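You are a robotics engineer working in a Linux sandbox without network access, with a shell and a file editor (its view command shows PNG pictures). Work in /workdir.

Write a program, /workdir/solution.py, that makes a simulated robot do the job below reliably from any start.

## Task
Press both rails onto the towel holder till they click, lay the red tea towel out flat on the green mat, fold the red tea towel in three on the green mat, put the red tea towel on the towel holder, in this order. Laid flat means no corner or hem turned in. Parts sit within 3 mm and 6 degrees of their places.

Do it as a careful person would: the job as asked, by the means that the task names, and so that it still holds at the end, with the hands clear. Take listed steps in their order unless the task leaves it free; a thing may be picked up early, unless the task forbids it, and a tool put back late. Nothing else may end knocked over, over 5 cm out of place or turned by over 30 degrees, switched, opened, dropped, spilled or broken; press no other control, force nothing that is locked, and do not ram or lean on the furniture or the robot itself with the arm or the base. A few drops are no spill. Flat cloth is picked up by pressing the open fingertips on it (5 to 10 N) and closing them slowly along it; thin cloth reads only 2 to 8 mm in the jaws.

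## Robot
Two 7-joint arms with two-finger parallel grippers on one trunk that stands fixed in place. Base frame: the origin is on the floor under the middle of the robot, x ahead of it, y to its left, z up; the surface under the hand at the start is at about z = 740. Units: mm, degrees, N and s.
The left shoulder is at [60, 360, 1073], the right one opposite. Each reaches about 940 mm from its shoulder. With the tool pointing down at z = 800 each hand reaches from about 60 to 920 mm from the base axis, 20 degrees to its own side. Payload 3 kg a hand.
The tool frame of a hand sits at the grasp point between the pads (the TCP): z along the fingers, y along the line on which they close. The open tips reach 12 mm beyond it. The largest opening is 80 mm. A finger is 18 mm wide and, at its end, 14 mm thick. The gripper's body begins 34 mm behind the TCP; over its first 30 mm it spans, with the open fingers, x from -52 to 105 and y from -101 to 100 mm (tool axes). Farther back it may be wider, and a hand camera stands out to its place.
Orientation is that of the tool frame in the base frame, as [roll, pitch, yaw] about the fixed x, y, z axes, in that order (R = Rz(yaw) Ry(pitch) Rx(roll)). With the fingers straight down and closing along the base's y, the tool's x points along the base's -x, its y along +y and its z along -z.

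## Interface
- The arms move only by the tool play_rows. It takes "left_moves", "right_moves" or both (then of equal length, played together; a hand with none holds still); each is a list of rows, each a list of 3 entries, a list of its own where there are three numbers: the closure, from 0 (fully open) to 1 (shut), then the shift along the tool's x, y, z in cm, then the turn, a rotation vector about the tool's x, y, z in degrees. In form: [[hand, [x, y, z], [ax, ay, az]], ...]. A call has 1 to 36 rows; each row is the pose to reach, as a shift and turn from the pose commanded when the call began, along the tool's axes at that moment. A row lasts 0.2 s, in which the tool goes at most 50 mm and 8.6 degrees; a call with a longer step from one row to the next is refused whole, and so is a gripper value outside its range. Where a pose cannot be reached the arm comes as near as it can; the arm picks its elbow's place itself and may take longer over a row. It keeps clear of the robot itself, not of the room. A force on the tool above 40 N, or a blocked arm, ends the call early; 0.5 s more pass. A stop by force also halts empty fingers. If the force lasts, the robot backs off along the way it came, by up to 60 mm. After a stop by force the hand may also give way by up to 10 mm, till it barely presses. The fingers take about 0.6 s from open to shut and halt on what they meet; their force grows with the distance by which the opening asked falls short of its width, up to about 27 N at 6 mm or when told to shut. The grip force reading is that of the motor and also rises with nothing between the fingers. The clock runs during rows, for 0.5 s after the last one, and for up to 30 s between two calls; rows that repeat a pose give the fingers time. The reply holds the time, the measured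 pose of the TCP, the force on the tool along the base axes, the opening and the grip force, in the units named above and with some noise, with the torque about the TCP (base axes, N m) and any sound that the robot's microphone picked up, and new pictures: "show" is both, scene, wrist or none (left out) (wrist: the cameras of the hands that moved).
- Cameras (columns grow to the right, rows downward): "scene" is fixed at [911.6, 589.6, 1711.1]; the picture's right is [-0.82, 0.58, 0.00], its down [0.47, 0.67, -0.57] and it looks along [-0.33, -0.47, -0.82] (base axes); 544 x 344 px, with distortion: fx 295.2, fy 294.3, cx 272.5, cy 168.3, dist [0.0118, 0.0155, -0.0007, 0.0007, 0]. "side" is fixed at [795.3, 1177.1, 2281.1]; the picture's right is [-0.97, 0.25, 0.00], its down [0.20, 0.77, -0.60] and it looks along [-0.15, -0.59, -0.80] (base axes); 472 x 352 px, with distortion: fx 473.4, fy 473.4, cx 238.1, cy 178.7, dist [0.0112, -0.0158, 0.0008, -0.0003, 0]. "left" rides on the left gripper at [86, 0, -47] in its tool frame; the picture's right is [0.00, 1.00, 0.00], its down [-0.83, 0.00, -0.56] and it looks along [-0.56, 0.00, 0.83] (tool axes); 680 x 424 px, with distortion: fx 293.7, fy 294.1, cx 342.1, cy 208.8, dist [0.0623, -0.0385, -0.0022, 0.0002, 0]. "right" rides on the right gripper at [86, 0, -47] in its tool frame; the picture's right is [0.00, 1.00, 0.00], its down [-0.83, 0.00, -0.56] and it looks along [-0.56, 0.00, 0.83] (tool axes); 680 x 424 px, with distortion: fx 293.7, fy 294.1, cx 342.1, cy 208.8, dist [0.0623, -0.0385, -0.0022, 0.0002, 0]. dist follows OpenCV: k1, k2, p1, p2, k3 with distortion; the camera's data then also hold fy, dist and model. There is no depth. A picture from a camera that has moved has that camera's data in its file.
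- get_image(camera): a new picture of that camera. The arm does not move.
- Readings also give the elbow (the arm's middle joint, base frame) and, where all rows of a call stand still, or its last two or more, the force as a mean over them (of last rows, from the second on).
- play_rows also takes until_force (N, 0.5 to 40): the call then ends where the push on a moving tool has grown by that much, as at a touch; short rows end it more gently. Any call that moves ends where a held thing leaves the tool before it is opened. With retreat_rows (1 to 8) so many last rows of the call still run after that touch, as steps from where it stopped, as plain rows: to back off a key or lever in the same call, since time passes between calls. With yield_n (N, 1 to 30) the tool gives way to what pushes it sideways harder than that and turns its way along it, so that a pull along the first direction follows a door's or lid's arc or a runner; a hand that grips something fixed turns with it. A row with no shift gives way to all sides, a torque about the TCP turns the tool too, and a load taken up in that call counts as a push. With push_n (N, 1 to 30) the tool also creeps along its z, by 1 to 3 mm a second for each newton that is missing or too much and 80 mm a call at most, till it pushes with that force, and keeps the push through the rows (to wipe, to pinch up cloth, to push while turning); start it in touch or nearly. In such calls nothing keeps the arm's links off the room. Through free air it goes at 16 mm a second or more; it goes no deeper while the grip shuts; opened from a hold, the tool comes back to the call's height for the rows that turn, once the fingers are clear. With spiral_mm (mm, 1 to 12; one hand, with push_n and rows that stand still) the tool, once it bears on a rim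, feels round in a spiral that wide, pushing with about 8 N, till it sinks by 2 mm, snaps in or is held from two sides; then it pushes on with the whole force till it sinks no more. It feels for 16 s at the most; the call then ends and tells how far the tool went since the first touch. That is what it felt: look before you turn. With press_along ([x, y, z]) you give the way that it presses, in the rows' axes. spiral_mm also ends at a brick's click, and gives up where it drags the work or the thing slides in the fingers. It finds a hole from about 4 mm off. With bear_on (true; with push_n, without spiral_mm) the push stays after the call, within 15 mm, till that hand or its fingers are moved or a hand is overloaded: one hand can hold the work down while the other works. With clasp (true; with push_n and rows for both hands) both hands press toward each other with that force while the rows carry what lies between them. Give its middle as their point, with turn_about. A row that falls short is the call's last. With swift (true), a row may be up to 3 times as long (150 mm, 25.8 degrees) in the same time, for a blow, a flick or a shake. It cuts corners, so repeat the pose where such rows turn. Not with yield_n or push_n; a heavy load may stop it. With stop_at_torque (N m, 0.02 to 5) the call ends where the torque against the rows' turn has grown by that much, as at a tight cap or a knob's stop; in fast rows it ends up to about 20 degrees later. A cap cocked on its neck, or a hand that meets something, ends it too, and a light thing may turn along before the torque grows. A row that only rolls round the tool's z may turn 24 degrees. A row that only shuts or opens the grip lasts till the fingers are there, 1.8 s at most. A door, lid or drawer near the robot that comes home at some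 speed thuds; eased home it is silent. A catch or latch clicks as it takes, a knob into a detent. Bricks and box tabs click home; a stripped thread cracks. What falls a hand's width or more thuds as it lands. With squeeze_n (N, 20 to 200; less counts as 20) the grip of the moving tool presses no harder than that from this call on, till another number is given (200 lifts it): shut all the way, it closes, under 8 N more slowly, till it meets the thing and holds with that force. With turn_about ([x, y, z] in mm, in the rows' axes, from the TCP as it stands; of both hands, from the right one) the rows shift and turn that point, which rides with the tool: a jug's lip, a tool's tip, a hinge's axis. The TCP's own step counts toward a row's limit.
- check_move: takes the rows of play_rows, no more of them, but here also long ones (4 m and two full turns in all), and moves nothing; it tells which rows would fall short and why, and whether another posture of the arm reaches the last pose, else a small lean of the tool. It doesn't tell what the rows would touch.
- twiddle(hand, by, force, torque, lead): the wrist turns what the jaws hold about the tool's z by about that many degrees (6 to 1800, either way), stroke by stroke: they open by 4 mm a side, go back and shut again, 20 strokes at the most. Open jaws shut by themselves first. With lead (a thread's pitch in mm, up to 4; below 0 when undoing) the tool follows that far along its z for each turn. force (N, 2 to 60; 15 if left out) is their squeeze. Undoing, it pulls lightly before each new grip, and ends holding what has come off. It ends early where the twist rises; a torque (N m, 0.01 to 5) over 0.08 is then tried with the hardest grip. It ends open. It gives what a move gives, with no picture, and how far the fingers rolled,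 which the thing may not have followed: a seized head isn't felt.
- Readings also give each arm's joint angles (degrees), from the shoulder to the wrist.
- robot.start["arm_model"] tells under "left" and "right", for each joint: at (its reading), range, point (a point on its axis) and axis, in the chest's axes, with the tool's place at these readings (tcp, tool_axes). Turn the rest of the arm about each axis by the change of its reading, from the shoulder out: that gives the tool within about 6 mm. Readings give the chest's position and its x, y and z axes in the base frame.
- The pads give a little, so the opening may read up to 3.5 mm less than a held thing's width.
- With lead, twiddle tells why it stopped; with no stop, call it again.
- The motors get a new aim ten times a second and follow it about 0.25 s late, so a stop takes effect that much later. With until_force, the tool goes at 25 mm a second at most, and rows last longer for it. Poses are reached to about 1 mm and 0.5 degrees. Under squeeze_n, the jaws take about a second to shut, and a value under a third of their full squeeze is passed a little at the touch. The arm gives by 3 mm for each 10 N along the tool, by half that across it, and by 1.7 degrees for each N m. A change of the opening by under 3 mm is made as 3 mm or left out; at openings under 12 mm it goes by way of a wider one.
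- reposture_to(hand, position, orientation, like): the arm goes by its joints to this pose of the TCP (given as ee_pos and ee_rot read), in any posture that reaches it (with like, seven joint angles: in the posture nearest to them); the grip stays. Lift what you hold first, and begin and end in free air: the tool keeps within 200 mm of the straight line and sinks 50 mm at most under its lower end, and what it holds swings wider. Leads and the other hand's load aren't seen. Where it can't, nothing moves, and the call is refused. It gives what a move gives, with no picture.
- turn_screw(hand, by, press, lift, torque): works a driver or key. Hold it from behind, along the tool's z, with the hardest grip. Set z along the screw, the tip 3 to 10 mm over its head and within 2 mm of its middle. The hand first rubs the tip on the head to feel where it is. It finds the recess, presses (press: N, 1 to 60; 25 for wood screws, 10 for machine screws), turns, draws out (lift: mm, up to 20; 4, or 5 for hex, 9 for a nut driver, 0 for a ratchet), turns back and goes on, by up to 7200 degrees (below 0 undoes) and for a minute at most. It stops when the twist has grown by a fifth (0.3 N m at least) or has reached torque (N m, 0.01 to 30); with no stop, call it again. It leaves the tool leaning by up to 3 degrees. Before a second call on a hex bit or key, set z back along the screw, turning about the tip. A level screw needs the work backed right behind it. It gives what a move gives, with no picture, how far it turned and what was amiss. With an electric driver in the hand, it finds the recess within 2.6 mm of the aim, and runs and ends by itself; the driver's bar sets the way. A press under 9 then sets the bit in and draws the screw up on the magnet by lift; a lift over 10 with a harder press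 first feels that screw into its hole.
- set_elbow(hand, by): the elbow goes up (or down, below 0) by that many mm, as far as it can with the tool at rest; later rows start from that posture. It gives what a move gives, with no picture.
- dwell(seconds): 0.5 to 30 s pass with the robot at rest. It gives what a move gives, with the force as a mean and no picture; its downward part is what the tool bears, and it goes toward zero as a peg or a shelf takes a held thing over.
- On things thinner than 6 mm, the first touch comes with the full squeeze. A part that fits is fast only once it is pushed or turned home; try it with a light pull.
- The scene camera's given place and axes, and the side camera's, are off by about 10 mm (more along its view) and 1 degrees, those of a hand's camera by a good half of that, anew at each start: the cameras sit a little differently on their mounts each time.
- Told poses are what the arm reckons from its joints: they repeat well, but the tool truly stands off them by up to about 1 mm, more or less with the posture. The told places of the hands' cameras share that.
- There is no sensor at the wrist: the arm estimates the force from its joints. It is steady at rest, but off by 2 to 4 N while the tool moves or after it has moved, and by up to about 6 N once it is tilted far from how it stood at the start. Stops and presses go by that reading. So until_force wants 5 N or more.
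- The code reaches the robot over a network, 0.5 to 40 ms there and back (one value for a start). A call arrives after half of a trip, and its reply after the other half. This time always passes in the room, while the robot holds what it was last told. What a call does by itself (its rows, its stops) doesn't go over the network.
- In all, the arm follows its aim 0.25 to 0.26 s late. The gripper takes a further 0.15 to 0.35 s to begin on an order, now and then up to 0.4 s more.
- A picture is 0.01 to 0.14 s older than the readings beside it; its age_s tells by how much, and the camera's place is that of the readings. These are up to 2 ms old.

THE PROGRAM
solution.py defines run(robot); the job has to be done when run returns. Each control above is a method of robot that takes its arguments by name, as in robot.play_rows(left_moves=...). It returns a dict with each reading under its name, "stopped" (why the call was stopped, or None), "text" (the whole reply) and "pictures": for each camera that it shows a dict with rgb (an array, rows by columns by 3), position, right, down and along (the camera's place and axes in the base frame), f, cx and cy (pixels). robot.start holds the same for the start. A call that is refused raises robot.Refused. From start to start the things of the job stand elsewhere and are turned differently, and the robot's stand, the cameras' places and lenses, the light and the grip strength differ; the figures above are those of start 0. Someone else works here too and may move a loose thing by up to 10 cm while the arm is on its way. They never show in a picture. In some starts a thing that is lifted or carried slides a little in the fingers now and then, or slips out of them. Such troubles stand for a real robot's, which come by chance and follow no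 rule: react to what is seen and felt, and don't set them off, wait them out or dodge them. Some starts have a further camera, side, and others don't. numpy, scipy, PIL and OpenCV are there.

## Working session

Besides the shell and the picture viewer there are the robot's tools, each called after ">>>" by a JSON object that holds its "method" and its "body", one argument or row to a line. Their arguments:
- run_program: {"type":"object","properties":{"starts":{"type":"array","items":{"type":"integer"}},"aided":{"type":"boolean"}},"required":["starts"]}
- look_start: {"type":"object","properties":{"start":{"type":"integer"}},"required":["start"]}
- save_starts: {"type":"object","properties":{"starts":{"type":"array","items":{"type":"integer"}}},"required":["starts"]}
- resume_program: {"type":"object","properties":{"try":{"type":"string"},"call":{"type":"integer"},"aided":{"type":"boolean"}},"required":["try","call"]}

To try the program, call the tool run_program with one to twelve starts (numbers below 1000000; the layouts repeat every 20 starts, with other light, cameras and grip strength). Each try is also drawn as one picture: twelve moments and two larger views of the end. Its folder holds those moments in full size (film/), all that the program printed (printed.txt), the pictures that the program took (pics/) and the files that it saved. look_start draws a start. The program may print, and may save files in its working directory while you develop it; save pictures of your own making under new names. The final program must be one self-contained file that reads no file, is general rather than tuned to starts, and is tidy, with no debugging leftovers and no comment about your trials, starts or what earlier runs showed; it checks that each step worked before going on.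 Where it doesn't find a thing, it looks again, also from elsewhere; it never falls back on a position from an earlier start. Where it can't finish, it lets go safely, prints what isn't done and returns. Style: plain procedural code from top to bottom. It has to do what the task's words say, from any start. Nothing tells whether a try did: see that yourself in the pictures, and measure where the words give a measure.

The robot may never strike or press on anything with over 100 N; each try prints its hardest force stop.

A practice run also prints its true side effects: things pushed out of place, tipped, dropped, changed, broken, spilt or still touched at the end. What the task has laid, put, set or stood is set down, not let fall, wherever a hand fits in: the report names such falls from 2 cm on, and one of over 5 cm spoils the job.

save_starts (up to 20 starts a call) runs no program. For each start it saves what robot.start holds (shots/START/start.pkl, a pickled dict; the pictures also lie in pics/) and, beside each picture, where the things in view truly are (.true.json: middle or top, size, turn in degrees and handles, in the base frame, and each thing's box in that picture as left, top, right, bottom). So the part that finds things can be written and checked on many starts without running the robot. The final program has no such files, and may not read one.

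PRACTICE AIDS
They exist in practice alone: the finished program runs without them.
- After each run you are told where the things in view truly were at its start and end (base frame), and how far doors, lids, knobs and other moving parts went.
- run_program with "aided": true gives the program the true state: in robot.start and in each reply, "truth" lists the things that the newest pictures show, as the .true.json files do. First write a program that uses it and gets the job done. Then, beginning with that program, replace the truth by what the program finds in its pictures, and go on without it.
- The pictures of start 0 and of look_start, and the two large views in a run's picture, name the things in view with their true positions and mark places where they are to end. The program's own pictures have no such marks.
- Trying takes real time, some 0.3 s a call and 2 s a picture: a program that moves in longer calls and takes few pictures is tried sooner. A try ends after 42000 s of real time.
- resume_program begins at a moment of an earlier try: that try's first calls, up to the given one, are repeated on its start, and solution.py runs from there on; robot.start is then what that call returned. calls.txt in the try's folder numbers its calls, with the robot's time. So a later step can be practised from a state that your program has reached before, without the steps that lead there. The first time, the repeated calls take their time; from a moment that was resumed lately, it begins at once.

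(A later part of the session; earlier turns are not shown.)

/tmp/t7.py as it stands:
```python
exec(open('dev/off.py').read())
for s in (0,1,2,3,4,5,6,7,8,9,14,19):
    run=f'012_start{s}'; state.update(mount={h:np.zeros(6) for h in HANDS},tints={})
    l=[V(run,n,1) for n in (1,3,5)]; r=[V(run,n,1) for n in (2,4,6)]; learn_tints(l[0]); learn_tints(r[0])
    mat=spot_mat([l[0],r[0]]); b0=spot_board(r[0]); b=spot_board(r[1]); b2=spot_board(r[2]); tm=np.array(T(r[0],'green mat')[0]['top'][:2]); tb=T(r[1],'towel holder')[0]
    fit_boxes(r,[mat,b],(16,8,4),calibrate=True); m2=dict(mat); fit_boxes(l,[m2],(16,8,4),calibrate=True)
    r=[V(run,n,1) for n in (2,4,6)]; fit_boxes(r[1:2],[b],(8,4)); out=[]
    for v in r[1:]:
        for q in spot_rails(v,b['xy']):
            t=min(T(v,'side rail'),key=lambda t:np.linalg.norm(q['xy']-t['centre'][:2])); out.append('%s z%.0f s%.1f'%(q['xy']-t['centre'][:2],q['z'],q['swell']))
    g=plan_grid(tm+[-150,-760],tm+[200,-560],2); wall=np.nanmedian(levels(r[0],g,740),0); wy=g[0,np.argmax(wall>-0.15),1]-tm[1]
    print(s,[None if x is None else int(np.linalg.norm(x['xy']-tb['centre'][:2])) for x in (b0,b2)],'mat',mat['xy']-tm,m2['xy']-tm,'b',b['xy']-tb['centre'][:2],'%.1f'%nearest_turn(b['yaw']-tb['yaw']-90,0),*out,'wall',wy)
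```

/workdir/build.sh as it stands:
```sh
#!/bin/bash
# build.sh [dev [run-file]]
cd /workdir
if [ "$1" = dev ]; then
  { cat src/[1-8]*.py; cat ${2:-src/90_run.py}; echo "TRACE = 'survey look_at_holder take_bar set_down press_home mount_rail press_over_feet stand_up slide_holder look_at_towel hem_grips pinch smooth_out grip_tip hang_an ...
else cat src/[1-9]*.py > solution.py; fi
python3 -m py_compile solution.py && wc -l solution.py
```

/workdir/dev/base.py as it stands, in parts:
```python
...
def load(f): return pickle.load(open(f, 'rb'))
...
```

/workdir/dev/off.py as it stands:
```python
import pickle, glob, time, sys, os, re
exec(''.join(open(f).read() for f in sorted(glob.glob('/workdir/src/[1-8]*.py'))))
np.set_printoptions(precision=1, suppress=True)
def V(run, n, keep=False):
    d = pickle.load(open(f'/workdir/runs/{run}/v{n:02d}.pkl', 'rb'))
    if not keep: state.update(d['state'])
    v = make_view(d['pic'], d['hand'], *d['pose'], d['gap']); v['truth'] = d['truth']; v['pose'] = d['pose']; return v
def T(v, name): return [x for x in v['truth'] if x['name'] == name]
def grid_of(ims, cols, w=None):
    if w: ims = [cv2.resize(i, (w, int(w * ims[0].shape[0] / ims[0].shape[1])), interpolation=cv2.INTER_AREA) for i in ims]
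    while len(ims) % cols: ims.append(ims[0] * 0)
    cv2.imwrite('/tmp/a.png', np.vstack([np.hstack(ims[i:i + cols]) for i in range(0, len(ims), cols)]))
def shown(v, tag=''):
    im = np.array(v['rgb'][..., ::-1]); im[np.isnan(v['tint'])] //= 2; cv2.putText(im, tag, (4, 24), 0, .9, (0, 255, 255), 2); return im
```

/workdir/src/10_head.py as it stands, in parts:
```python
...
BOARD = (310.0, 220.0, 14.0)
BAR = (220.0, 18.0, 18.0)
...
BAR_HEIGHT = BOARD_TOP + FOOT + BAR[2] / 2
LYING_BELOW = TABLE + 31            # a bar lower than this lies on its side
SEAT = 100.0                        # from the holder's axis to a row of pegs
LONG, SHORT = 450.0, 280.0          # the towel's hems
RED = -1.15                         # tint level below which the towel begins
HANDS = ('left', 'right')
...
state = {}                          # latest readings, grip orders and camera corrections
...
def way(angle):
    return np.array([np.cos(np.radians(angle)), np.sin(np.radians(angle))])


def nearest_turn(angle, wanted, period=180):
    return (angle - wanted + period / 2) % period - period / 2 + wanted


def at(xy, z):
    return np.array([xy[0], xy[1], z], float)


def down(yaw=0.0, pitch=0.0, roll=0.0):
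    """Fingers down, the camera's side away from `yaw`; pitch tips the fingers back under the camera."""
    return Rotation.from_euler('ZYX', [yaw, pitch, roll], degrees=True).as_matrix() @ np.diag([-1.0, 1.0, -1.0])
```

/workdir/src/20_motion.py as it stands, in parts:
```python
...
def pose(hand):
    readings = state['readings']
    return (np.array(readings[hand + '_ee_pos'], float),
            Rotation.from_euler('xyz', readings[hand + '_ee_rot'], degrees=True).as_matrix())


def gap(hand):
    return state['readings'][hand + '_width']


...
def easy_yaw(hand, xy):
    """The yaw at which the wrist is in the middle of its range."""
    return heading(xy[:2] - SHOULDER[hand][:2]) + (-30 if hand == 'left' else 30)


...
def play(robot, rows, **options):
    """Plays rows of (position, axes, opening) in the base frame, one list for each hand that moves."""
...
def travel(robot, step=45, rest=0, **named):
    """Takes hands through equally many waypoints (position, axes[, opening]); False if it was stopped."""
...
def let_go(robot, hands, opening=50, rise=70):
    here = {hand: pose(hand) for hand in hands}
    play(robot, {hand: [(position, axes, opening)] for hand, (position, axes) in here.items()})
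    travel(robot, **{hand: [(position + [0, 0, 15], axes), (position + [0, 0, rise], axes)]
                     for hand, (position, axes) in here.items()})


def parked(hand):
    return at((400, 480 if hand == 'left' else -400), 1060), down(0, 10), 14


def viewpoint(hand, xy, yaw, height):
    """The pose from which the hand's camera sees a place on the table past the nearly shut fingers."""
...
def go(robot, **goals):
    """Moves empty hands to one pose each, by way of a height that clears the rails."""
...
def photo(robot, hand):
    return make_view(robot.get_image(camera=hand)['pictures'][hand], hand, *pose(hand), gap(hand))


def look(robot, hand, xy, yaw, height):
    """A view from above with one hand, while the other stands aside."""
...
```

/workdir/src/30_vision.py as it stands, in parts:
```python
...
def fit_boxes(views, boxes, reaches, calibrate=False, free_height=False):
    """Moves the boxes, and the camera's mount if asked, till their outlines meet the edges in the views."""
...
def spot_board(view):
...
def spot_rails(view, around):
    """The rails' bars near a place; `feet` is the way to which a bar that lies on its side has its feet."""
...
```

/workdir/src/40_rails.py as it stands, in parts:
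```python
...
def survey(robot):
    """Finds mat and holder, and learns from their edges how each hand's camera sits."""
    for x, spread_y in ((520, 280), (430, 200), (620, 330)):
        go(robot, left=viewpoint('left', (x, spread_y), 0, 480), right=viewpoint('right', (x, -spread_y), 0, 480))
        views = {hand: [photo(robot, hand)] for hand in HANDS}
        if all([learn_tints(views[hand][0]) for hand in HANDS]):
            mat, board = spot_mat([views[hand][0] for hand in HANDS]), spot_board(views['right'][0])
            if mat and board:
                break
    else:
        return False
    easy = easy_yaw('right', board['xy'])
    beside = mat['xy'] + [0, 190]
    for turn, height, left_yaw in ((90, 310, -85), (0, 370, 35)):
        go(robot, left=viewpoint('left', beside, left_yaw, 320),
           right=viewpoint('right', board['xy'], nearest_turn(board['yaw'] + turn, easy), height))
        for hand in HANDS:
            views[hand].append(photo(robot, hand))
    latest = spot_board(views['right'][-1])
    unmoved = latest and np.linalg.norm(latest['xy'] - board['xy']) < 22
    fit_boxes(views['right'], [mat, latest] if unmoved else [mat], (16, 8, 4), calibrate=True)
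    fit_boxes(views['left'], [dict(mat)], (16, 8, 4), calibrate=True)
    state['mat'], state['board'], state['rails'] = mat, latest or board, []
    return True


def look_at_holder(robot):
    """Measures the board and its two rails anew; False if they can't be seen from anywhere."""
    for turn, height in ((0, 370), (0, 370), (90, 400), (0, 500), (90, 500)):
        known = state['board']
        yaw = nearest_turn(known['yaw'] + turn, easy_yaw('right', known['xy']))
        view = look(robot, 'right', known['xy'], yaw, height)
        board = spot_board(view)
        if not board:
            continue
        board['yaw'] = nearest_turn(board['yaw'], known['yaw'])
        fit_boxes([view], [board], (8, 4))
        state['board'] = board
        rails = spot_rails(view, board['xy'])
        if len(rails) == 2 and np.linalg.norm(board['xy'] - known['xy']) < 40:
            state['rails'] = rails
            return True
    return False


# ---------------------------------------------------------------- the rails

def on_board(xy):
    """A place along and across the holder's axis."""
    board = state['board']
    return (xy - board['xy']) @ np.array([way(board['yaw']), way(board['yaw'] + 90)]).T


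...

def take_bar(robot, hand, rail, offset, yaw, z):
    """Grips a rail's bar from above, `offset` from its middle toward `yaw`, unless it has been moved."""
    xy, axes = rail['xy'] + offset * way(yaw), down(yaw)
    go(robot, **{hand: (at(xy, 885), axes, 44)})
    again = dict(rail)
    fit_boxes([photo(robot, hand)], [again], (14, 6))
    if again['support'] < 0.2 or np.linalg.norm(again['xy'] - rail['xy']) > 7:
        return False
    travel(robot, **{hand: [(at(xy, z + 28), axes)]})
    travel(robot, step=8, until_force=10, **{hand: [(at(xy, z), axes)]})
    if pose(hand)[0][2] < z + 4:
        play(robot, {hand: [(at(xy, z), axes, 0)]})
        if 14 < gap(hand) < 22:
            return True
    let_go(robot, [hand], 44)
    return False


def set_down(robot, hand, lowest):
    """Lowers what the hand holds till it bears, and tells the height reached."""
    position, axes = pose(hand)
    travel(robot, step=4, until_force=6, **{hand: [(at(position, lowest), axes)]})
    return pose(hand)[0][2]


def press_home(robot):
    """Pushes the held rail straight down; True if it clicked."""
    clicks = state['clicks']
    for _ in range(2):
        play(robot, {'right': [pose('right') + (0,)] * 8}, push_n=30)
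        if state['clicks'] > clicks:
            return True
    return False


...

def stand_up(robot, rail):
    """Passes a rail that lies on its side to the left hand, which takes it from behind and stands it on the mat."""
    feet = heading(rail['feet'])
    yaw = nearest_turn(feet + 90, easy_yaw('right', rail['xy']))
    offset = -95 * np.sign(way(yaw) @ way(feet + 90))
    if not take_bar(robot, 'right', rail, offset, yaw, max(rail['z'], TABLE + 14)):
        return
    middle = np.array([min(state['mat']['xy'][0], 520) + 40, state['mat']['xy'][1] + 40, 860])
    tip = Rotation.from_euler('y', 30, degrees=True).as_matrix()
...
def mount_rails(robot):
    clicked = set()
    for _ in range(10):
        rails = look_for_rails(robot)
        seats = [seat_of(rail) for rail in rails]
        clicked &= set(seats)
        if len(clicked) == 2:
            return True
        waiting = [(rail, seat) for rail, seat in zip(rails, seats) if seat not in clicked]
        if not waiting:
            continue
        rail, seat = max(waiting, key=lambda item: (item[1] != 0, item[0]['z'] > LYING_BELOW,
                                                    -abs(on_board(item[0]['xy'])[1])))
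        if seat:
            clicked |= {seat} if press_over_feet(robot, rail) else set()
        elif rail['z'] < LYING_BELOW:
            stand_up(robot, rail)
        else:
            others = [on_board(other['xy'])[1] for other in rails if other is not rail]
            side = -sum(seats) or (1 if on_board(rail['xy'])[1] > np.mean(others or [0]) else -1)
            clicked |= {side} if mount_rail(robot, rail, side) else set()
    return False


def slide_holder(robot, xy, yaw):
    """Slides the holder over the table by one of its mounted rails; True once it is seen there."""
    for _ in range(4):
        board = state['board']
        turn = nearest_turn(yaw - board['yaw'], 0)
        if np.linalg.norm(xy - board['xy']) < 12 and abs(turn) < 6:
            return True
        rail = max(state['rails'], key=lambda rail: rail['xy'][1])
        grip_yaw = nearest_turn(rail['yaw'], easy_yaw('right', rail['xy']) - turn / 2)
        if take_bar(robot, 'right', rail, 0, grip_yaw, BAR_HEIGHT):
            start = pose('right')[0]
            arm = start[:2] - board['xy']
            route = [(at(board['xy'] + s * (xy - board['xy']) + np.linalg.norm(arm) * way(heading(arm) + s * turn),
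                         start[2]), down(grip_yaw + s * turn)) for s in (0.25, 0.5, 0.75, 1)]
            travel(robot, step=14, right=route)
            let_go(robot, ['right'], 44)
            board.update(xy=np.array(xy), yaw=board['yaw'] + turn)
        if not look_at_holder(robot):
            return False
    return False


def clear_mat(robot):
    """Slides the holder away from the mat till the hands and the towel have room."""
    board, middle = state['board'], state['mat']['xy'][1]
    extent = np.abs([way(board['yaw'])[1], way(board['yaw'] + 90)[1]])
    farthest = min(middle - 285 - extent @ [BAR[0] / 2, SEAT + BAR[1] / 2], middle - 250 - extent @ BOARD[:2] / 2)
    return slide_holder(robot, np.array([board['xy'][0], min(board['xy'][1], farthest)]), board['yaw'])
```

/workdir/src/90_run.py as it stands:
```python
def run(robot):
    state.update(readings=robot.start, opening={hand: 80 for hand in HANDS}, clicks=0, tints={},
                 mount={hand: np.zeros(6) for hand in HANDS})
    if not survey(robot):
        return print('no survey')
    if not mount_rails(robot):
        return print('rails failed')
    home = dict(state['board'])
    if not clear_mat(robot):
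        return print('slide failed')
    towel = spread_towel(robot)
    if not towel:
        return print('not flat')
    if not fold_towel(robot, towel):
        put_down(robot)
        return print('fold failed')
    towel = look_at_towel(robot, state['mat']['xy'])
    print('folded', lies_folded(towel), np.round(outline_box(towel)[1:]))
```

```bash
cd /workdir && python3 /tmp/t7.py 2>&1 | cut -c1-260
```

```text
/tmp/t7.py:11: RuntimeWarning: All-NaN slice encountered
  g=plan_grid(tm+[-150,-760],tm+[200,-560],2); wall=np.nanmedian(levels(r[0],g,740),0); wy=g[0,np.argmax(wall>-0.15),1]-tm[1]
0 [7, 7] mat [-3.5  1.9] [ 0.9 -0.6] b [1.7 1.2] 0.6 [2.2 1.9] z793 s-2.1 [1.1 1. ] z792 s-1.6 [2.1 1.4] z791 s-1.3 [0.5 0.6] z791 s-1.3 wall -628.0
1 [6, 3] mat [-1.2  1.7] [1.2 2.3] b [-1.5  1.3] 0.3 [-1.1  0.6] z791 s-1.5 [-0.6  1.8] z792 s-1.6 [-0.6  0.6] z789 s-0.8 [0.1 2.1] z791 s-1.5 wall -626.0
2 [7, 7] mat [-0.2  0.5] [-1.6  1.4] b [-0.2 -0.1] -0.1 [-0.5  0.2] z793 s-1.5 [ 0.1 -0.4] z793 s-1.6 [-0.5  0.7] z792 s-1.0 [0.2 0. ] z791 s-0.9 wall -628.0
3 [5, 5] mat [-1.3  1.6] [0.3 0.9] b [-0.3  1.3] -0.2 [-0.9 -0.8] z790 s-1.4 [-0.5  1. ] z791 s-1.6 [-0.8 -0.2] z788 s-0.8 [-0.2  2. ] z790 s-1.3 wall -626.0
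4 [11, 12] mat [-0.   1.1] [2.6 1. ] b [-0.3 -0.1] -0.6 [-0.   1.6] z793 s-2.0 [ 0.3 -0.5] z790 s-0.8 [0.  1.6] z790 s-1.1 [ 0.2 -0.5] z790 s-0.7 wall -736.0
5 [5, 4] mat [0.4 1.8] [1.  1.8] b [0.3 0.9] -0.3 [0.  0.8] z793 s-2.0 [0.4 2.1] z793 s-2.0 [0.4 2.2] z792 s-1.5 [-0.1  0.7] z791 s-1.3 wall -628.0
6 [5, 3] mat [0.4 0.1] [ 1.6 -1.5] b [-0.7 -0.4] -0.3 [-0.8 -0.7] z793 s-1.8 [0.2 0.4] z792 s-1.6 [-0.3 -1.1] z792 s-1.2 [1.1 0.1] z791 s-1.1 wall -628.0
7 [5, 5] mat [-3.2  0.3] [0.9 1.8] b [-1.4 -1.1] 0.2 [-1.5 -1.5] z789 s-0.9 [-1.1  0.7] z792 s-1.9 [-0.9 -1.3] z788 s-0.6 [-0.7  0.9] z791 s-1.7 wall -628.0
8 [9, 6] mat [0.6 0.1] [-0.5 -1.1] b [-0.5 -0.7] 0.1 [-0.5 -1. ] z791 s-1.4 [-0.5 -0.2] z790 s-1.2 [-0.6 -0.8] z790 s-0.8 [-0.3  0.3] z790 s-1.1 wall -628.0
9 [3, 7] mat [-1.9  0.6] [-0.1 -1.6] b [-0.4  0.2] -0.2 [ 1.2 -0.7] z792 s-1.5 [0.5 0.4] z791 s-1.4 [ 1.1 -1.1] z790 s-1.0 [0.1 0.2] z790 s-1.1 wall -628.0
14 [5, 4] mat [ 0.  -0.2] [ 0.1 -1.5] b [-0.5 -1.5] -0.3 [ 0.2 -0.9] z791 s-1.2 [0.7 0.2] z792 s-1.4 [ 0.4 -0.8] z789 s-0.6 [0.7 0.6] z790 s-1.0 wall -628.0
19 [12, 8] mat [ 0.7 -0.7] [ 0.6 -1.4] b [ 0.1 -2.4] 0.0 [ 0.3 -2.9] z793 s-1.7 [-0.  -1.3] z792 s-1.3 [ 0.6 -0.8] z791 s-0.7 [ 1.  -2.3] z791 s-1.2 wall -628.0
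```

```bash
cd /workdir; grep -n -i spiral runs/007_start0/solution.py | cut -c1-200; for d in runs/007_start{0,1,3,6,7,8}; do echo == $d; cut -c1-240 $d/printed.txt | head -9; done
```

```text
151:    t = r['text']; s = [l for l in t.split('\n') if 'sound' in l or 'click' in l or 'spiral' in l or 'felt' in l]
173:        r = play(robot, {'right': [(p, R, 1)] * 5}, push_n=28, spiral_mm=4); short(r)
== runs/007_start0
   12.4 [452.8, -307.1, 792.6] [-1.6, -0.4, -1.0] 18.2  []
   14.3 [411.3, -258.5, 812.8] [-0.8, 1.1, -1.5] 18.2  []
   16.3 [411.4, -257.6, 792.7] [-1.8, -0.9, -1.6] 18.2 stopped in row 6 (right hand): the force on the tool changed by as much as was asked; the  []
   33.4 [413.1, -256.7, 791.7] [-8.3, 5.3, 5.2] 18.2  []
   40.2 [498.6, -362.7, 792.9] [-1.2, 0.6, -0.2] 18.2  []
   42.1 [540.7, -411.9, 813.1] [-1.5, -0.1, -0.8] 18.2  []
   43.4 [540.9, -411.9, 806.9] [-2.0, 0.7, 0.3] 18.2 stopped in row 4 (right hand): the force on the tool changed by as much as was asked; the  []
   48.4 [541.0, -413.1, 800.0] [-1.6, 0.5, -1.8] 18.2 stopped in row 5 (right hand): it sank and bears again, or is held from two sides; the com []
[([474.0, -336.0, 754.0], 128.0), ([412.0, -257.0, 778.0], 128.0), ([537.0, -416.0, 786.0], 129.0)]
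== runs/007_start1
   12.2 [666.8, -175.3, 793.1] [0.7, 0.4, 1.1] 18.0  []
   13.9 [707.1, -123.7, 812.4] [0.6, -0.9, 0.0] 18.0  []
   15.2 [707.2, -124.4, 806.4] [0.8, -1.2, 1.9] 18.0 stopped in row 4 (right hand): the force on the tool changed by as much as was asked; the  []
   18.4 [706.9, -125.5, 793.0] [-0.2, -0.2, 2.6] 18.0 stopped in row 5 (right hand): it sank and bears again, or is held from two sides; the com []
   25.0 [621.2, -231.1, 792.8] [1.3, -0.6, 0.4] 18.0  []
   26.9 [580.8, -281.2, 813.1] [1.5, 0.0, -0.7] 18.0  []
   28.8 [580.7, -281.2, 794.0] [2.3, -1.3, 0.5] 18.0 stopped in row 6 (right hand): the force on the tool changed by as much as was asked; the  []
   36.0 [577.3, -282.4, 792.7] [1.6, 0.2, 0.5] 18.0 stopped in row 5 (right hand): it sank and bears again, or is held from two sides; the com []
[([641.0, -205.0, 754.0], -129.0), ([577.0, -282.0, 778.0], -129.0), ([704.0, -128.0, 778.0], -129.0)]
== runs/007_start3
   12.5 [455.1, -209.6, 792.7] [0.2, -0.5, -0.4] 18.0  []
   14.0 [460.8, -146.8, 813.8] [-0.3, -1.4, -0.7] 0.0 stopped in row 6 (right hand): the held thing left the tool; the commanded pose is now the []
   15.8 [461.4, -144.7, 789.4] [0.4, -0.6, 0.5] 0.0  []
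   25.4 [460.7, -140.5, 766.3] [-1.0, -1.1, 4.4] 0.0 stopped in row 5 (right hand): it sank and bears again, or is held from two sides; the com []
   32.0 [447.5, -280.4, 792.5] [0.5, -1.1, -0.1] 18.0  []
   34.0 [439.7, -345.7, 813.5] [0.9, 0.4, -0.9] 18.0  []
   35.3 [440.1, -345.5, 806.4] [0.4, -0.1, -0.6] 18.0 stopped in row 4 (right hand): the force on the tool changed by as much as was asked; the  []
   39.0 [440.2, -344.3, 792.4] [1.2, 0.1, 0.5] 18.0 stopped in row 5 (right hand): it sank and bears again, or is held from two sides; the com []
[([451.0, -245.0, 754.0], -96.0), ([440.0, -344.0, 778.0], -96.0), ([453.0, -202.0, 763.0], 82.0)]
== runs/007_start6
   12.4 [582.6, -379.7, 792.8] [0.2, -0.3, -1.5] 18.0  []
   14.3 [519.5, -387.2, 812.9] [1.2, -0.7, -2.2] 18.0  []
   16.2 [518.9, -387.0, 794.2] [-0.9, 0.8, 2.0] 18.0 stopped in row 6 (right hand): the force on the tool changed by as much as was asked; the  []
   23.2 [518.3, -390.3, 792.8] [-3.0, 0.7, -2.1] 18.0 stopped in row 5 (right hand): it sank and bears again, or is held from two sides; the com []
   29.1 [654.9, -371.1, 792.3] [1.0, -0.3, -0.6] 18.0  []
   31.0 [719.5, -361.9, 813.3] [0.0, -0.2, -2.7] 18.0  []
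   32.5 [720.0, -362.3, 806.0] [1.4, -0.5, -1.4] 18.0 stopped in row 4 (right hand): the force on the tool changed by as much as was asked; the  []
   37.5 [716.6, -363.6, 792.1] [0.6, -0.2, -0.4] 18.0 stopped in row 5 (right hand): it sank and bears again, or is held from two sides; the com []
[([618.0, -378.0, 754.0], 7.0), ([717.0, -366.0, 778.0], 7.0), ([519.0, -391.0, 778.0], 7.0)]
== runs/007_start7
== runs/007_start8
   12.4 [604.6, -346.1, 793.0] [0.6, 0.1, 1.3] 18.2  []
   14.3 [611.6, -281.7, 812.6] [-0.1, -1.6, 1.1] 18.2  []
   16.2 [611.6, -281.8, 794.1] [0.6, -0.1, 0.8] 18.2 stopped in row 6 (right hand): the force on the tool changed by as much as was asked; the  []
   19.6 [611.2, -281.7, 793.0] [0.6, -0.1, 1.5] 18.2 stopped in row 5 (right hand): it sank and bears again, or is held from two sides; the com []
   25.9 [596.5, -418.6, 793.3] [-0.6, -0.5, 0.9] 18.2  []
   27.7 [591.0, -482.0, 812.7] [0.4, -0.5, 0.5] 18.2  []
   29.0 [590.5, -482.6, 806.9] [0.4, -0.2, 0.5] 18.2 stopped in row 4 (right hand): the force on the tool changed by as much as was asked; the  []
   34.9 [589.8, -481.3, 793.2] [-0.2, 0.0, 0.2] 18.2 stopped in row 5 (right hand): it sank and bears again, or is held from two sides; the com []
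[([600.0, -382.0, 754.0], 84.0), ([610.0, -283.0, 778.0], 84.0), ([590.0, -482.0, 778.0], 84.0)]cut: runs/007_start7/printed.txt: No such file or directory
```

```bash
cd /workdir && grep -n -E "stand_up|left the tool|thud" runs/012_start*/log.txt | cut -c1-250 | head -20; sed -n 70,130p runs/012_start0/log.txt | grep -v set_down | cut -c1-220 | head -50
```

```text
runs/012_start0/log.txt:274: 262.7  963   ! call 223 {} r [536.3, -413.6, 803.2] F[-1.1, 0.7, -0.2] w0.0 miss 4 stopped in row 3 (right hand): the held thing left the tool; the commanded pose is now the ['heard: thud']
runs/012_start0/log.txt:283: 274.7  997 > stand_up ({xy:[576.2, -446.8] z:744.9 yaw:-136.3 support:0.6 feet:[0.7, -0.7]})
runs/012_start0/log.txt:287: 278.7 1007 < stand_up None w 13.9 43.9
runs/012_start19/log.txt:136: 163.3  552 > stand_up ({xy:[732.9, -585.0] z:717.1 yaw:-152.4 support:1.0 feet:[-0.5, 0.9]})
runs/012_start19/log.txt:140: 167.7  562 < stand_up None w 14.1 44.2
runs/012_start3/log.txt:60:  67.2  201 > stand_up ({xy:[438.5, -282.5] z:760.0 yaw:174.0 support:1.0 feet:[-0.1, -1.0]})
runs/012_start3/log.txt:64:  70.0  209 < stand_up None w 14.1 43.5
runs/012_start5/log.txt:64:  57.9  219 > stand_up ({xy:[482.5, -398.7] z:739.0 yaw:85.9 support:1.0 feet:[-1.0, 0.1]})
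runs/012_start5/log.txt:69:  64.6  239 < stand_up None w 14.1 44.2
runs/012_start5/log.txt:81:  70.5  258 > stand_up ({xy:[483.4, -397.9] z:737.8 yaw:86.3 support:1.0 feet:[-1.0, 0.1]})
runs/012_start5/log.txt:85:  72.7  264 < stand_up None w 14.1 44.2
runs/012_start5/log.txt:97:  78.6  283 > stand_up ({xy:[484.1, -397.8] z:742.5 yaw:86.5 support:1.0 feet:[1.0, -0.1]})
runs/012_start5/log.txt:101:  81.1  290 < stand_up None w 14.1 44.2
  69.1  251   ! call 58 {'push_n': 30} r [412.0, -257.2, 786.4] F[-9.1, -5.1, 30.0] w18.2 miss 0  []
  72.4  264   ! call 60 {} r [412.0, -257.4, 846.1] F[-2.2, 0.7, -2.6] w43.9 miss 10  []
  72.4  264 < mount_rail True w 13.9 43.9
  72.4  264 > look_at_holder ()
  74.3  269   photo v13 right call 62 0.21 [[473, 348, 741], [506, 261, 742], [362, 409, 741], [508, 469, 742]]
  76.0  274   photo v14 right call 64 0.21 [[473, 348, 741], [506, 261, 742], [362, 409, 741], [508, 469, 742]]
  76.0  275 < look_at_holder True w 13.9 13.9
  76.0  275 > mount_rail ({xy:[508.6, -370.8] z:787.4 yaw:-138.1 support:0.6 feet:[0.7, -0.7]} -1)
  76.0  275   > take_bar (right {xy:[508.6, -370.8] z:787.4 yaw:-138.1 support:0.6 feet:[0.7, -0.7]} 0 41.9 787.0)
  78.2  281     photo v15 right call 66 0.21 [[473, 348, 741], [506, 261, 742], [362, 409, 741], [508, 469, 742]]
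  78.2  281   < take_bar False w 13.9 43.9
  78.2  281 < mount_rail False w 13.9 43.9
  78.2  281 > look_at_holder ()
  80.1  287   photo v16 right call 68 0.21 [[473, 348, 741], [506, 261, 742], [362, 409, 741], [508, 469, 742]]
  80.1  287 < look_at_holder True w 13.9 13.9
  80.1  287 > mount_rail ({xy:[507.9, -370.5] z:788.4 yaw:-138.1 support:0.6 feet:[0.7, -0.7]} -1)
  80.1  287   > take_bar (right {xy:[507.9, -370.5] z:788.4 yaw:-138.1 support:0.6 feet:[0.7, -0.7]} 0 41.9 787.0)
  82.3  294     photo v17 right call 70 0.21 [[473, 348, 741], [506, 261, 742], [362, 409, 741], [508, 469, 742]]
  86.5  309   < take_bar True w 13.9 18.2
  90.1  324     ! call 76 {'until_force': 6} r [541.7, -409.2, 799.9] F[-1.1, -0.2, 0.7] w18.2 miss 31 stopped in row 3 (right hand): the force on the tool changed by as much as was asked; the  []
  92.4  333     ! call 78 {'until_force': 6} r [540.5, -406.6, 800.5] F[-0.9, 1.1, 0.0] w18.2 miss 32 stopped in row 3 (right hand): the force on the tool changed by as much as was asked; the  []
  94.7  342     ! call 80 {'until_force': 6} r [541.9, -410.4, 799.7] F[-0.5, 1.2, -0.6] w18.2 miss 31 stopped in row 3 (right hand): the force on the tool changed by as much as was asked; the  []
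  97.1  352     ! call 82 {'until_force': 6} r [542.8, -408.3, 800.5] F[-2.0, 0.6, -1.2] w18.2 miss 32 stopped in row 4 (right hand): the force on the tool changed by as much as was asked; the  []
  99.4  361     ! call 84 {'until_force': 6} r [539.9, -410.1, 800.5] F[-0.8, 0.3, -1.4] w18.2 miss 32 stopped in row 4 (right hand): the force on the tool changed by as much as was asked; the  []
 101.7  372     ! call 86 {'until_force': 6} r [541.2, -406.4, 800.5] F[-3.1, -0.3, 0.3] w18.2 miss 32 stopped in row 3 (right hand): the force on the tool changed by as much as was asked; the  []
 104.1  383     ! call 88 {'until_force': 6} r [542.2, -410.3, 798.1] F[0.7, -0.3, -2.1] w18.2 miss 29 stopped in row 4 (right hand): the force on the tool changed by as much as was asked; the  []
 106.4  393     ! call 90 {'until_force': 6} r [543.0, -409.8, 801.8] F[-0.7, -0.8, -1.5] w18.2 miss 33 stopped in row 3 (right hand): the force on the tool changed by as much as was asked; the  []
 108.8  403     ! call 92 {'until_force': 6} r [538.6, -408.6, 799.9] F[-0.4, 0.4, -0.4] w18.2 miss 31 stopped in row 4 (right hand): the force on the tool changed by as much as was asked; the  []
 111.1  411     ! call 94 {'until_force': 6} r [543.9, -407.0, 800.0] F[-1.7, 0.5, -0.6] w18.2 miss 31 stopped in row 3 (right hand): the force on the tool changed by as much as was asked; the  []
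 113.4  420     ! call 96 {'until_force': 6} r [539.3, -411.1, 799.7] F[-2.2, 0.0, 0.2] w18.2 miss 31 stopped in row 3 (right hand): the force on the tool changed by as much as was asked; the  []
 116.9  433     ! call 98 {'until_force': 6} r [508.0, -371.1, 786.1] F[-2.9, 0.1, -1.1] w18.2 miss 17 stopped in row 8 (right hand): the force on the tool changed by as much as was asked; the  []
 119.1  438 < mount_rail False w 13.9 43.9
 119.1  438 > look_at_holder ()
 121.0  444   photo v18 right call 102 0.21 [[473, 348, 741], [506, 261, 742], [362, 409, 741], [508, 469, 742]]
 122.5  450   photo v19 right call 104 0.21 [[473, 348, 741], [506, 261, 742], [362, 409, 741], [508, 469, 742]]
 122.5  450 < look_at_holder True w 13.9 13.9
```

```bash
cd /workdir && grep -h -E "push_n" runs/012_start*/log.txt | cut -c1-170 | head -30; python3 - <<'E'
import pickle,json,glob
d=pickle.load(open('shots/0/start.pkl','rb'))
print(d.keys()); print(json.dumps(d['arm_model']['right'])[:1500])
E
```

```text
  69.1  251   ! call 58 {'push_n': 30} r [412.0, -257.2, 786.4] F[-9.1, -5.1, 30.0] w18.2 miss 0  []
 111.6  336     ! call 81 {'push_n': 30} r [637.7, -484.4, 787.4] F[-10.3, 1.5, 30.1] w18.0 miss 1  []
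 113.7  349     ! call 82 {'push_n': 30} r [637.8, -484.4, 787.3] F[-10.6, 2.2, 29.5] w18.0 miss 0  []
 131.5  409     ! call 95 {'push_n': 30} r [663.9, -492.2, 787.1] F[-11.8, 3.6, 32.4] w18.0 miss 1  ['heard: snap']
  27.6   96     ! call 20 {'push_n': 30} r [708.7, -568.9, 786.6] F[-11.1, 1.0, 30.4] w17.9 miss 1  []
  29.7  104     ! call 21 {'push_n': 30} r [708.6, -569.1, 786.7] F[-10.4, 0.7, 28.8] w17.9 miss 0  []
  51.2  184     ! call 36 {'push_n': 30} r [734.9, -552.3, 787.5] F[-10.3, 2.1, 29.4] w17.9 miss 2  ['heard: snap']
  88.5  334     ! call 65 {'push_n': 30} r [640.6, -375.4, 791.3] F[-9.3, -1.3, 30.7] w17.9 miss 1  ['heard: snap']
 133.0  472   ! call 98 {'push_n': 30} r [641.1, -379.1, 788.7] F[-10.0, 0.9, 26.0] w17.9 miss 0  []
  25.4   88     ! call 20 {'push_n': 30} r [644.7, -361.2, 786.6] F[-9.0, -0.9, 29.3] w18.0 miss 1  ['heard: snap']
  54.9  187   ! call 45 {'push_n': 30} r [444.6, -364.8, 787.1] F[-11.8, -1.2, 30.6] w18.0 miss 0  []
  73.8  255     ! call 60 {'push_n': 30} r [693.4, -360.9, 783.4] F[-0.2, -0.3, 28.8] w18.0 miss 7  ['heard: snap']
  92.5  320     ! call 75 {'push_n': 30} r [728.2, -361.6, 768.2] F[-0.1, -1.8, -0.8] w0.0 miss 19 stopped in row 7 (right hand): the force on the tool passed its limit a
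  93.9  326     ! call 76 {'push_n': 30} r [734.9, -362.4, 767.1] F[0.3, -1.3, 1.5] w0.0 miss 7 stopped in row 5 (right hand): the force on the tool passed its limit at 5
 106.9  370     ! call 86 {'push_n': 30} r [507.0, -294.1, 790.9] F[-9.4, 2.2, 30.7] w18.0 miss 0  []
 109.0  380     ! call 87 {'push_n': 30} r [507.0, -294.1, 790.8] F[-9.4, 2.1, 30.8] w18.0 miss 0  []
 120.0  413     ! call 95 {'push_n': 30} r [509.2, -430.6, 791.1] F[-11.0, 0.4, 30.8] w18.0 miss 0  []
 122.1  421     ! call 96 {'push_n': 30} r [509.2, -430.6, 791.1] F[-10.9, 0.3, 30.6] w18.0 miss 0  []
 135.3  458     ! call 106 {'push_n': 30} r [507.3, -295.5, 790.8] F[-10.3, -1.2, 30.7] w18.0 miss 0  []
 137.4  466     ! call 107 {'push_n': 30} r [507.3, -295.5, 790.8] F[-9.6, -1.2, 29.8] w18.0 miss 0  []
 148.5  497     ! call 115 {'push_n': 30} r [508.9, -431.3, 791.0] F[-8.2, 0.1, 30.6] w18.0 miss 0  []
 150.6  505     ! call 116 {'push_n': 30} r [508.9, -431.3, 790.9] F[-8.1, 0.2, 30.4] w18.0 miss 0  []
 164.2  544     ! call 126 {'push_n': 30} r [506.7, -294.6, 787.4] F[-9.7, 0.3, 29.6] w18.0 miss 4  []
 166.3  553     ! call 127 {'push_n': 30} r [506.7, -294.6, 787.3] F[-9.6, 0.4, 29.3] w18.0 miss 0  []
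 177.2  585     ! call 135 {'push_n': 30} r [508.5, -431.3, 790.2] F[-10.2, 1.8, 30.6] w18.0 miss 0  []
 179.2  593     ! call 136 {'push_n': 30} r [508.5, -431.3, 790.1] F[-10.4, 1.6, 31.0] w18.0 miss 0  []
 192.7  633     ! call 146 {'push_n': 30} r [505.5, -295.1, 786.4] F[2.2, -0.5, 0.7] w18.0 miss 5 stopped in row 8 (right hand): the force on the tool passed its limit at
 194.8  642     ! call 147 {'push_n': 30} r [505.6, -295.1, 786.2] F[-9.1, -2.9, 29.5] w18.0 miss 0  []
 205.7  675     ! call 155 {'push_n': 30} r [508.6, -431.5, 791.2] F[-11.5, 0.9, 29.2] w18.0 miss 0  []
 207.8  685     ! call 156 {'push_n': 30} r [508.6, -431.5, 791.2] F[-11.6, 0.7, 29.1] w18.0 miss 0  []
dict_keys(['stopped', 'text', 'time_s', 'left_ee_pos', 'left_ee_rot', 'left_contact_force', 'left_wrist_torque', 'left_width', 'left_grip_force', 'left_joint angles', 'left_elbow', 'right_ee_pos', 'right_ee_rot', 'right_contact_force', 'right_wrist_torque', 'right_width', 'right_grip_force', 'right_joint angles', 'right_elbow', 'chest position', 'chest axes', 'pictures', 'arm_model'])
{"at": [9.92, -0.53, 4.29, 123.11, 0.05, 57.41, 14.14], "range": [[-164.0, 164.0], [-99.0, 99.0], [-164.0, 164.0], [6.0, 174.0], [-164.0, 164.0], [-33.0, 179.0], [-209.0, 119.0]], "point": [[60.0, -360.0, 0.0], [60.0, -360.0, 0.0], [57.1, -360.5, 316.0], [137.1, -340.3, 316.8], [493.9, -250.1, 179.5], [493.9, -250.1, 179.5], [579.2, -228.5, 72.6]], "axis": [[0.0, 0.0, 1.0], [-0.1722, 0.9851, 0.0], [-0.0092, -0.0016, 1.0], [-0.2453, 0.9694, -0.0007], [0.817, 0.2064, -0.5384], [-0.2449, 0.9696, 0.0], [0.0003, 0.0001, -1.0]], "slides": [false, false, false, false, false, false, false], "tcp": [579.3, -228.5, -27.4], "tool_axes": [[-1.0, -0.0007, -0.0003], [-0.0007, 1.0, 0.0001], [0.0003, 0.0001, -1.0]]}
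```

```bash
cd /workdir && cat > /tmp/t8.py <<'E'
exec(open('dev/off.py').read())
ims=[]
for s in (0,1,2,3,4,5,6,7,8,9,14,19):
    run=f'012_start{s}'; n=len(glob.glob(f'runs/{run}/v*.pkl')); seen=0
    for k in range(7,n+1):
        d=pickle.load(open(f'runs/{run}/v{k:02d}.pkl','rb'))
        ly=[t for t in d['truth'] if t['name']=='side rail' and t['centre'][2]<770]
        if not ly or d['pose'][0][2]<950: continue
        v=V(run,k); seen+=1
        if seen>3: break
        if seen==1: print(ly[0]); ims.append(shown(v,f'{s}:{k}'))
        for q in spot_rails(v,state['board']['xy']):
            t=min(T(v,'side rail'),key=lambda t:np.linalg.norm(q['xy']-t['centre'][:2]))
            print(s,k,'d',q['xy']-t['centre'][:2],'z %.0f true %.0f'%(q['z'],t['centre'][2]),'feet',q['feet'],'sup %.1f sw %.1f'%(q['support'],q['swell']))
grid_of(ims,3,600)
E
python3 /tmp/t8.py 2>&1 | cut -c1-330
```

```text
{'name': 'side rail', 'centre': [579.0, -457.0, 749.0], 'size': [18.0, 220.0, 48.0], 'yaw': -47.0, 'tilt': 90, 'foot_top_z': [740.0, 758.0]}
0 31 d [-7.3 14.4] z 751 true 749 feet [ 0.7 -0.7] sup 0.7 sw -2.3
0 31 d [0.9 1.1] z 797 true 778 feet [-0.6  0.8] sup 0.8 sw -2.6
0 32 d [-7.4 14.4] z 752 true 749 feet [ 0.7 -0.7] sup 0.7 sw -2.5
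0 32 d [1.1 0.6] z 797 true 778 feet [ 0.6 -0.8] sup 0.8 sw -2.6
0 33 d [-7.  14.8] z 754 true 749 feet [ 0.7 -0.7] sup 0.9 sw -2.0
0 33 d [1.8 0.6] z 794 true 778 feet [ 0.6 -0.8] sup 0.9 sw -1.4
{'name': 'side rail', 'centre': [742.0, -361.0, 749.0], 'size': [18.0, 220.0, 48.0], 'yaw': -180.0, 'tilt': 90, 'foot_top_z': [740.0, 758.0]}
2 21 d [0.2 0.4] z 796 true 778 feet [1. 0.] sup 1.0 sw -1.7
2 24 d [0.5 0.3] z 797 true 778 feet [-1. -0.] sup 0.9 sw -2.2
2 27 d [12.8  0.2] z 757 true 749 feet [-1. -0.] sup 0.5 sw -2.8
2 27 d [-0.2  0.3] z 796 true 778 feet [-1. -0.] sup 0.9 sw -1.9
{'name': 'side rail', 'centre': [443.0, -397.0, 764.0], 'size': [18.0, 220.0, 48.0], 'yaw': 6.0, 'tilt': 0, 'foot_top_z': [740.0, 788.0]}
6 30 d [ 0.1 -0.5] z 783 true 764 feet [1.  0.1] sup 0.8 sw -2.4
6 30 d [ 0.1 -0.4] z 797 true 778 feet [-1.  -0.1] sup 0.5 sw -2.8
6 31 d [ 0.9 -0.3] z 796 true 778 feet [-1.  -0.1] sup 0.8 sw -2.7
6 32 d [ 0.  -0.1] z 796 true 778 feet [-1.  -0.1] sup 1.0 sw -1.9
```

View /tmp/a.png

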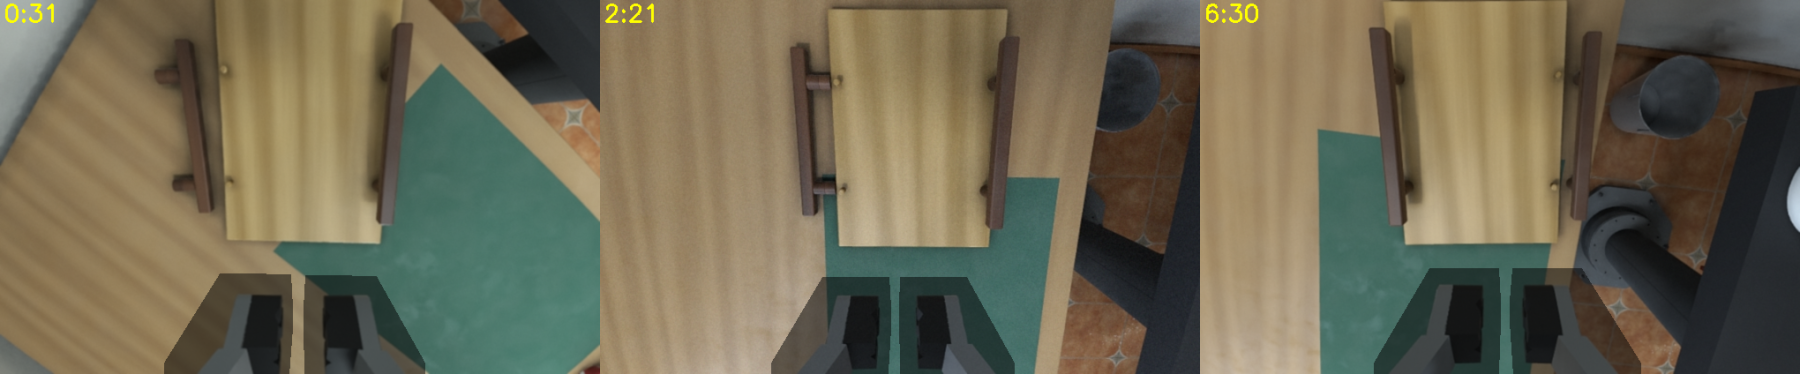

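```bash
cd /workdir && python3 - <<'E'
import re
p='src/40_rails.py'; s=open(p).read()
a=s.index("    easy = easy_yaw('right', board['xy'])"); b=s.index("def take_bar")
s=s[:a]+'''    beside = mat['xy'] + [0, 190]
    for turn, height, left_yaw in ((0, 400, -85), (90, 330, 35)):
        go(robot, left=viewpoint('left', beside, left_yaw, 320),
           right=viewpoint('right', board['xy'], nearest_turn(board['yaw'] + turn, FROM_INSIDE), height))
        for hand in HANDS:
            views[hand].append(photo(robot, hand))
    latest = spot_board(views['right'][-1])
    unmoved = latest and np.linalg.norm(latest['xy'] - board['xy']) < 22
    fit_boxes(views['right'], [mat, latest] if unmoved else [mat], (16, 8, 4), calibrate=True)
    fit_boxes(views['left'], [dict(mat)], (16, 8, 4), calibrate=True)
    state['mat'], state['board'], state['rails'] = mat, latest or board, []
    return True


def board_under(rails):
    """Where the board is if both rails stand in their places on it, since they hide its sides then."""
    if len(rails) != 2:
        return None
    yaw = (rails[0]['yaw'] + nearest_turn(rails[1]['yaw'], rails[0]['yaw'])) / 2
    apart = rails[0]['xy'] - rails[1]['xy']
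    if abs(apart @ way(yaw)) > 8 or abs(np.linalg.norm(apart) - 2 * SEAT) > 9 or abs(yaw - rails[0]['yaw']) > 2:
        return None
    return dict(state['board'], xy=(rails[0]['xy'] + rails[1]['xy']) / 2, yaw=yaw)


def look_at_holder(robot):
    """Measures the board and its two rails anew; False if they can't be seen from anywhere."""
    for turn, height in ((90, 330), (90, 350), (0, 450), (90, 500), (90, 370)):
        known = state['board']
        view = look(robot, 'right', known['xy'], nearest_turn(known['yaw'] + turn, FROM_INSIDE), height)
        rails = spot_rails(view, known['xy'])
        board = board_under(rails)
        if not board:
            board = spot_board(view)
            if not board:
                continue
            fit_boxes([view], [board], (8, 4))
        board['yaw'] = nearest_turn(board['yaw'], known['yaw'])
        state['board'] = board
        if len(rails) == 2 and np.linalg.norm(board['xy'] - known['xy']) < 20:
            state['rails'] = rails
            return True
    return False


# ---------------------------------------------------------------- the rails

def on_board(xy):
    """A place along and across the holder's axis."""
    board = state['board']
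    return (xy - board['xy']) @ np.array([way(board['yaw']), way(board['yaw'] + 90)]).T


def seat_of(rail):
    """1 or -1 for a rail that stands at one of its two places, else 0."""
    along, across = on_board(rail['xy'])
    skew = nearest_turn(rail['yaw'] - state['board']['yaw'], 0)
    there = abs(along) < 12 and abs(abs(across) - SEAT) < 10 and abs(skew) < 6 and rail['z'] > LYING_BELOW
    return int(np.sign(across)) if there else 0


'''+s[b:]
a=s.index("def press_home"); b=s.index("def stand_up")
s=s[:a]+'''def press_home(robot, clicks):
    """Pushes the held rail straight down; True if it has clicked since there had been that many clicks."""
    for force in (22, 30, 30):
        play(robot, {'right': [pose('right') + (0,)] * 7}, push_n=force)
        if state['clicks'] > clicks or gap('right') < 10:
            break
    return state['clicks'] > clicks


def mount_rail(robot, rail, side):
    """Sets a standing rail over one row of pegs, feels for them, and presses it home; True if it clicked."""
    board = state['board']
    yaw = nearest_turn(rail['yaw'], easy_yaw('right', rail['xy']))
    on_top = np.all(np.abs(on_board(rail['xy'])) < np.array(BOARD[:2]) / 2)
    seated = BAR_HEIGHT - 6
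    if not take_bar(robot, 'right', rail, 0, yaw, seated if on_top else seated - BOARD[2]):
        return False
    clicks = state['clicks']
    start, axes = pose('right')
    seat = board['xy'] + side * SEAT * way(board['yaw'] + 90)
    seat_yaw = nearest_turn(board['yaw'], yaw)
    clear = seated + (19 if side * on_board(rail['xy'])[1] > 0 else 56)
    travel(robot, step=25, right=[(at(start, clear), axes), (at(seat, clear), down(seat_yaw))])
    for along, across, turn in FEELING:
        if gap('right') < 10:
            break
        xy, axes = seat + along * way(seat_yaw) + across * way(seat_yaw + 90), down(seat_yaw + turn)
        travel(robot, rest=1, right=[(at(pose('right')[0], seated + 19), axes), (at(xy, seated + 18), axes)])
        height = set_down(robot, 'right', seated - 18)
        if height < seated + 6 and gap('right') > 10:
            press_home(robot, clicks)
            break
    else:
        beside = seat - side * 50 * way(board['yaw'] + 90)
        travel(robot, step=20, right=[(at(seat, seated + 22), axes), (at(beside, seated + 22), axes)])
        set_down(robot, 'right', seated - 18)
    let_go(robot, ['right'], 44)
    return state['clicks'] > clicks


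'''+s[b:]
a=s.index("        rail, seat = max(waiting"); b=s.index("def slide_holder")
s=s[:a]+'''        rail, seat = max(waiting, key=lambda item: (item[0]['z'] > LYING_BELOW, item[1] != 0))
        if rail['z'] < LYING_BELOW:
            stand_up(robot, rail)
            continue
        others = [on_board(other['xy'])[1] for other in rails if other is not rail]
        side = seat or -sum(seats) or (1 if on_board(rail['xy'])[1] > np.mean(others or [0]) else -1)
        if mount_rail(robot, rail, side):
            clicked.add(side)
    return False


'''+s[b:]
s=s.replace("        clicked &= set(seats)\n","        if len(rails) == 2:\n            clicked &= set(seats)\n")
a=s.index("def clear_mat")
s=s[:a]+'''def clear_mat(robot):
    """Slides the holder away from the mat till the hands and the towel have room."""
    board, middle = state['board'], state['mat']['xy'][1]
    extent = np.abs([way(board['yaw'])[1], way(board['yaw'] + 90)[1]])
    rails, plate = extent @ [BAR[0] / 2, SEAT + BAR[1] / 2], extent @ BOARD[:2] / 2
    farthest = max(min(middle - 280 - rails, middle - 245 - plate), middle - TABLE_END + plate)
    return slide_holder(robot, np.array([board['xy'][0], min(board['xy'][1], farthest)]), board['yaw'])


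'''
open(p,'w').write(s)
p='src/10_head.py'; s=open(p).read()
s=s.replace("LONG, SHORT =","""FEELING = [(0, 0, 0), (0, 1.7, 0), (0, -1.7, 0), (1.7, 0, 0), (-1.7, 0, 0), (0, 0, 1), (0, 0, -1), (1.7, 1.7, 0),
           (-1.7, -1.7, 0), (1.7, -1.7, 0), (-1.7, 1.7, 0), (0, 3.4, 0), (0, -3.4, 0), (3.4, 0, 0), (-3.4, 0, 0)]
TABLE_END = 612.0                   # how far the holder may go to the right of the mat's middle
FROM_INSIDE = 80.0                  # yaws round this one keep the right wrist away from the wall
LONG, SHORT =""")
open(p,'w').write(s)
p='src/20_motion.py'; s=open(p).read()
s=s.replace("480 if hand == 'left' else -400), 1060)","480 if hand == 'left' else -370), 1060)")
open(p,'w').write(s)
E
python3 - <<'E'
import json,glob,numpy as np
for s in range(20):
    t={}
    for f in glob.glob(f'/workdir/shots/{s}/**/*.true.json',recursive=True):
        j=json.load(open(f)); j=j if isinstance(j,list) else j.get('things',j)
        for x in j: t.setdefault(x['name'],x)
    m=np.array(t['green mat'].get('top',t['green mat'].get('centre'))[:2]); b=t['towel holder']; yaw=b['yaw']+90; bx=np.array(b['centre'][:2])
    e=np.abs([np.sin(np.radians(yaw)),np.cos(np.radians(yaw))]); rails=e@[110,109]; plate=e@[155,110]
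    far=max(min(m[1]-280-rails,m[1]-245-plate),m[1]-612+plate)
    print(s,'mat',m,t['green mat'].get('yaw'),'board',bx,'axis %.0f'%((yaw+90)%180-90),'slide %.0f'%min(0,far-bx[1]),'newy %.0f'%min(far,bx[1]),'towel',t['red tea towel']['centre'][:2] if 'red tea towel' in t else None)
E
```

```text
0 mat [470.  -5.] -90.0 board [ 476. -335.] axis 40 slide -98 newy -433 towel [442.0, 367.0]
1 mat [620.  45.] -90.0 board [ 644. -203.] axis -39 slide -181 newy -384 towel [497.0, 426.0]
2 mat [570. -55.] -90.0 board [ 544. -363.] axis -89 slide -94 newy -457 towel [531.0, 269.0]
3 mat [470.  45.] -90.0 board [ 451. -245.] axis -6 slide -110 newy -355 towel [369.0, 459.0]
4 mat [ 470. -105.] -90.0 board [ 503. -437.] axis -17 slide -84 newy -521 towel [451.0, 271.0]
5 mat [520. -55.] -90.0 board [ 527. -388.] axis 86 slide -74 newy -462 towel [495.0, 332.0]
6 mat [ 620. -105.] -90.0 board [ 619. -375.] axis -83 slide -142 newy -517 towel [620.0, 274.0]
7 mat [570.  45.] -90.0 board [ 583. -304.] axis -30 slide -80 newy -384 towel [558.0, 433.0]
8 mat [ 620. -105.] -90.0 board [ 601. -382.] axis -6 slide -123 newy -505 towel [568.0, 256.0]
9 mat [ 470. -105.] -90.0 board [ 501. -381.] axis 19 slide -143 newy -524 towel [413.0, 270.0]
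10 mat [520. -55.] -90.0 board [ 537. -440.] axis -57 slide -37 newy -477 towel [449.0, 265.0]
11 mat [ 470. -105.] -90.0 board [ 456. -450.] axis 69 slide -83 newy -533 towel [384.0, 328.0]
12 mat [470.  45.] -90.0 board [ 562. -341.] axis 56 slide -36 newy -377 towel [402.0, 374.0]
13 mat [520.  -5.] -90.0 board [ 524. -316.] axis 75 slide -112 newy -428 towel [456.0, 335.0]
14 mat [ 620. -105.] -90.0 board [ 693. -396.] axis -17 slide -125 newy -521 towel [539.0, 270.0]
15 mat [470.  -5.] -90.0 board [ 449. -415.] axis -4 slide 0 newy -415 towel [384.0, 417.0]
16 mat [ 470. -105.] -90.0 board [ 446. -514.] axis -2 slide 0 newy -514 towel [418.0, 273.0]
17 mat [ 470. -105.] -90.0 board [ 548. -468.] axis -82 slide -51 newy -519 towel [437.0, 305.0]
18 mat [420. -55.] -90.0 board [ 449. -380.] axis 61 slide -98 newy -478 towel [305.0, 309.0]
19 mat [570. -55.] -90.0 board [ 687. -463.] axis 28 slide -20 newy -483 towel [553.0, 328.0]
```

```bash
cd /workdir && ./build.sh dev
```

```text
1119 solution.py
```

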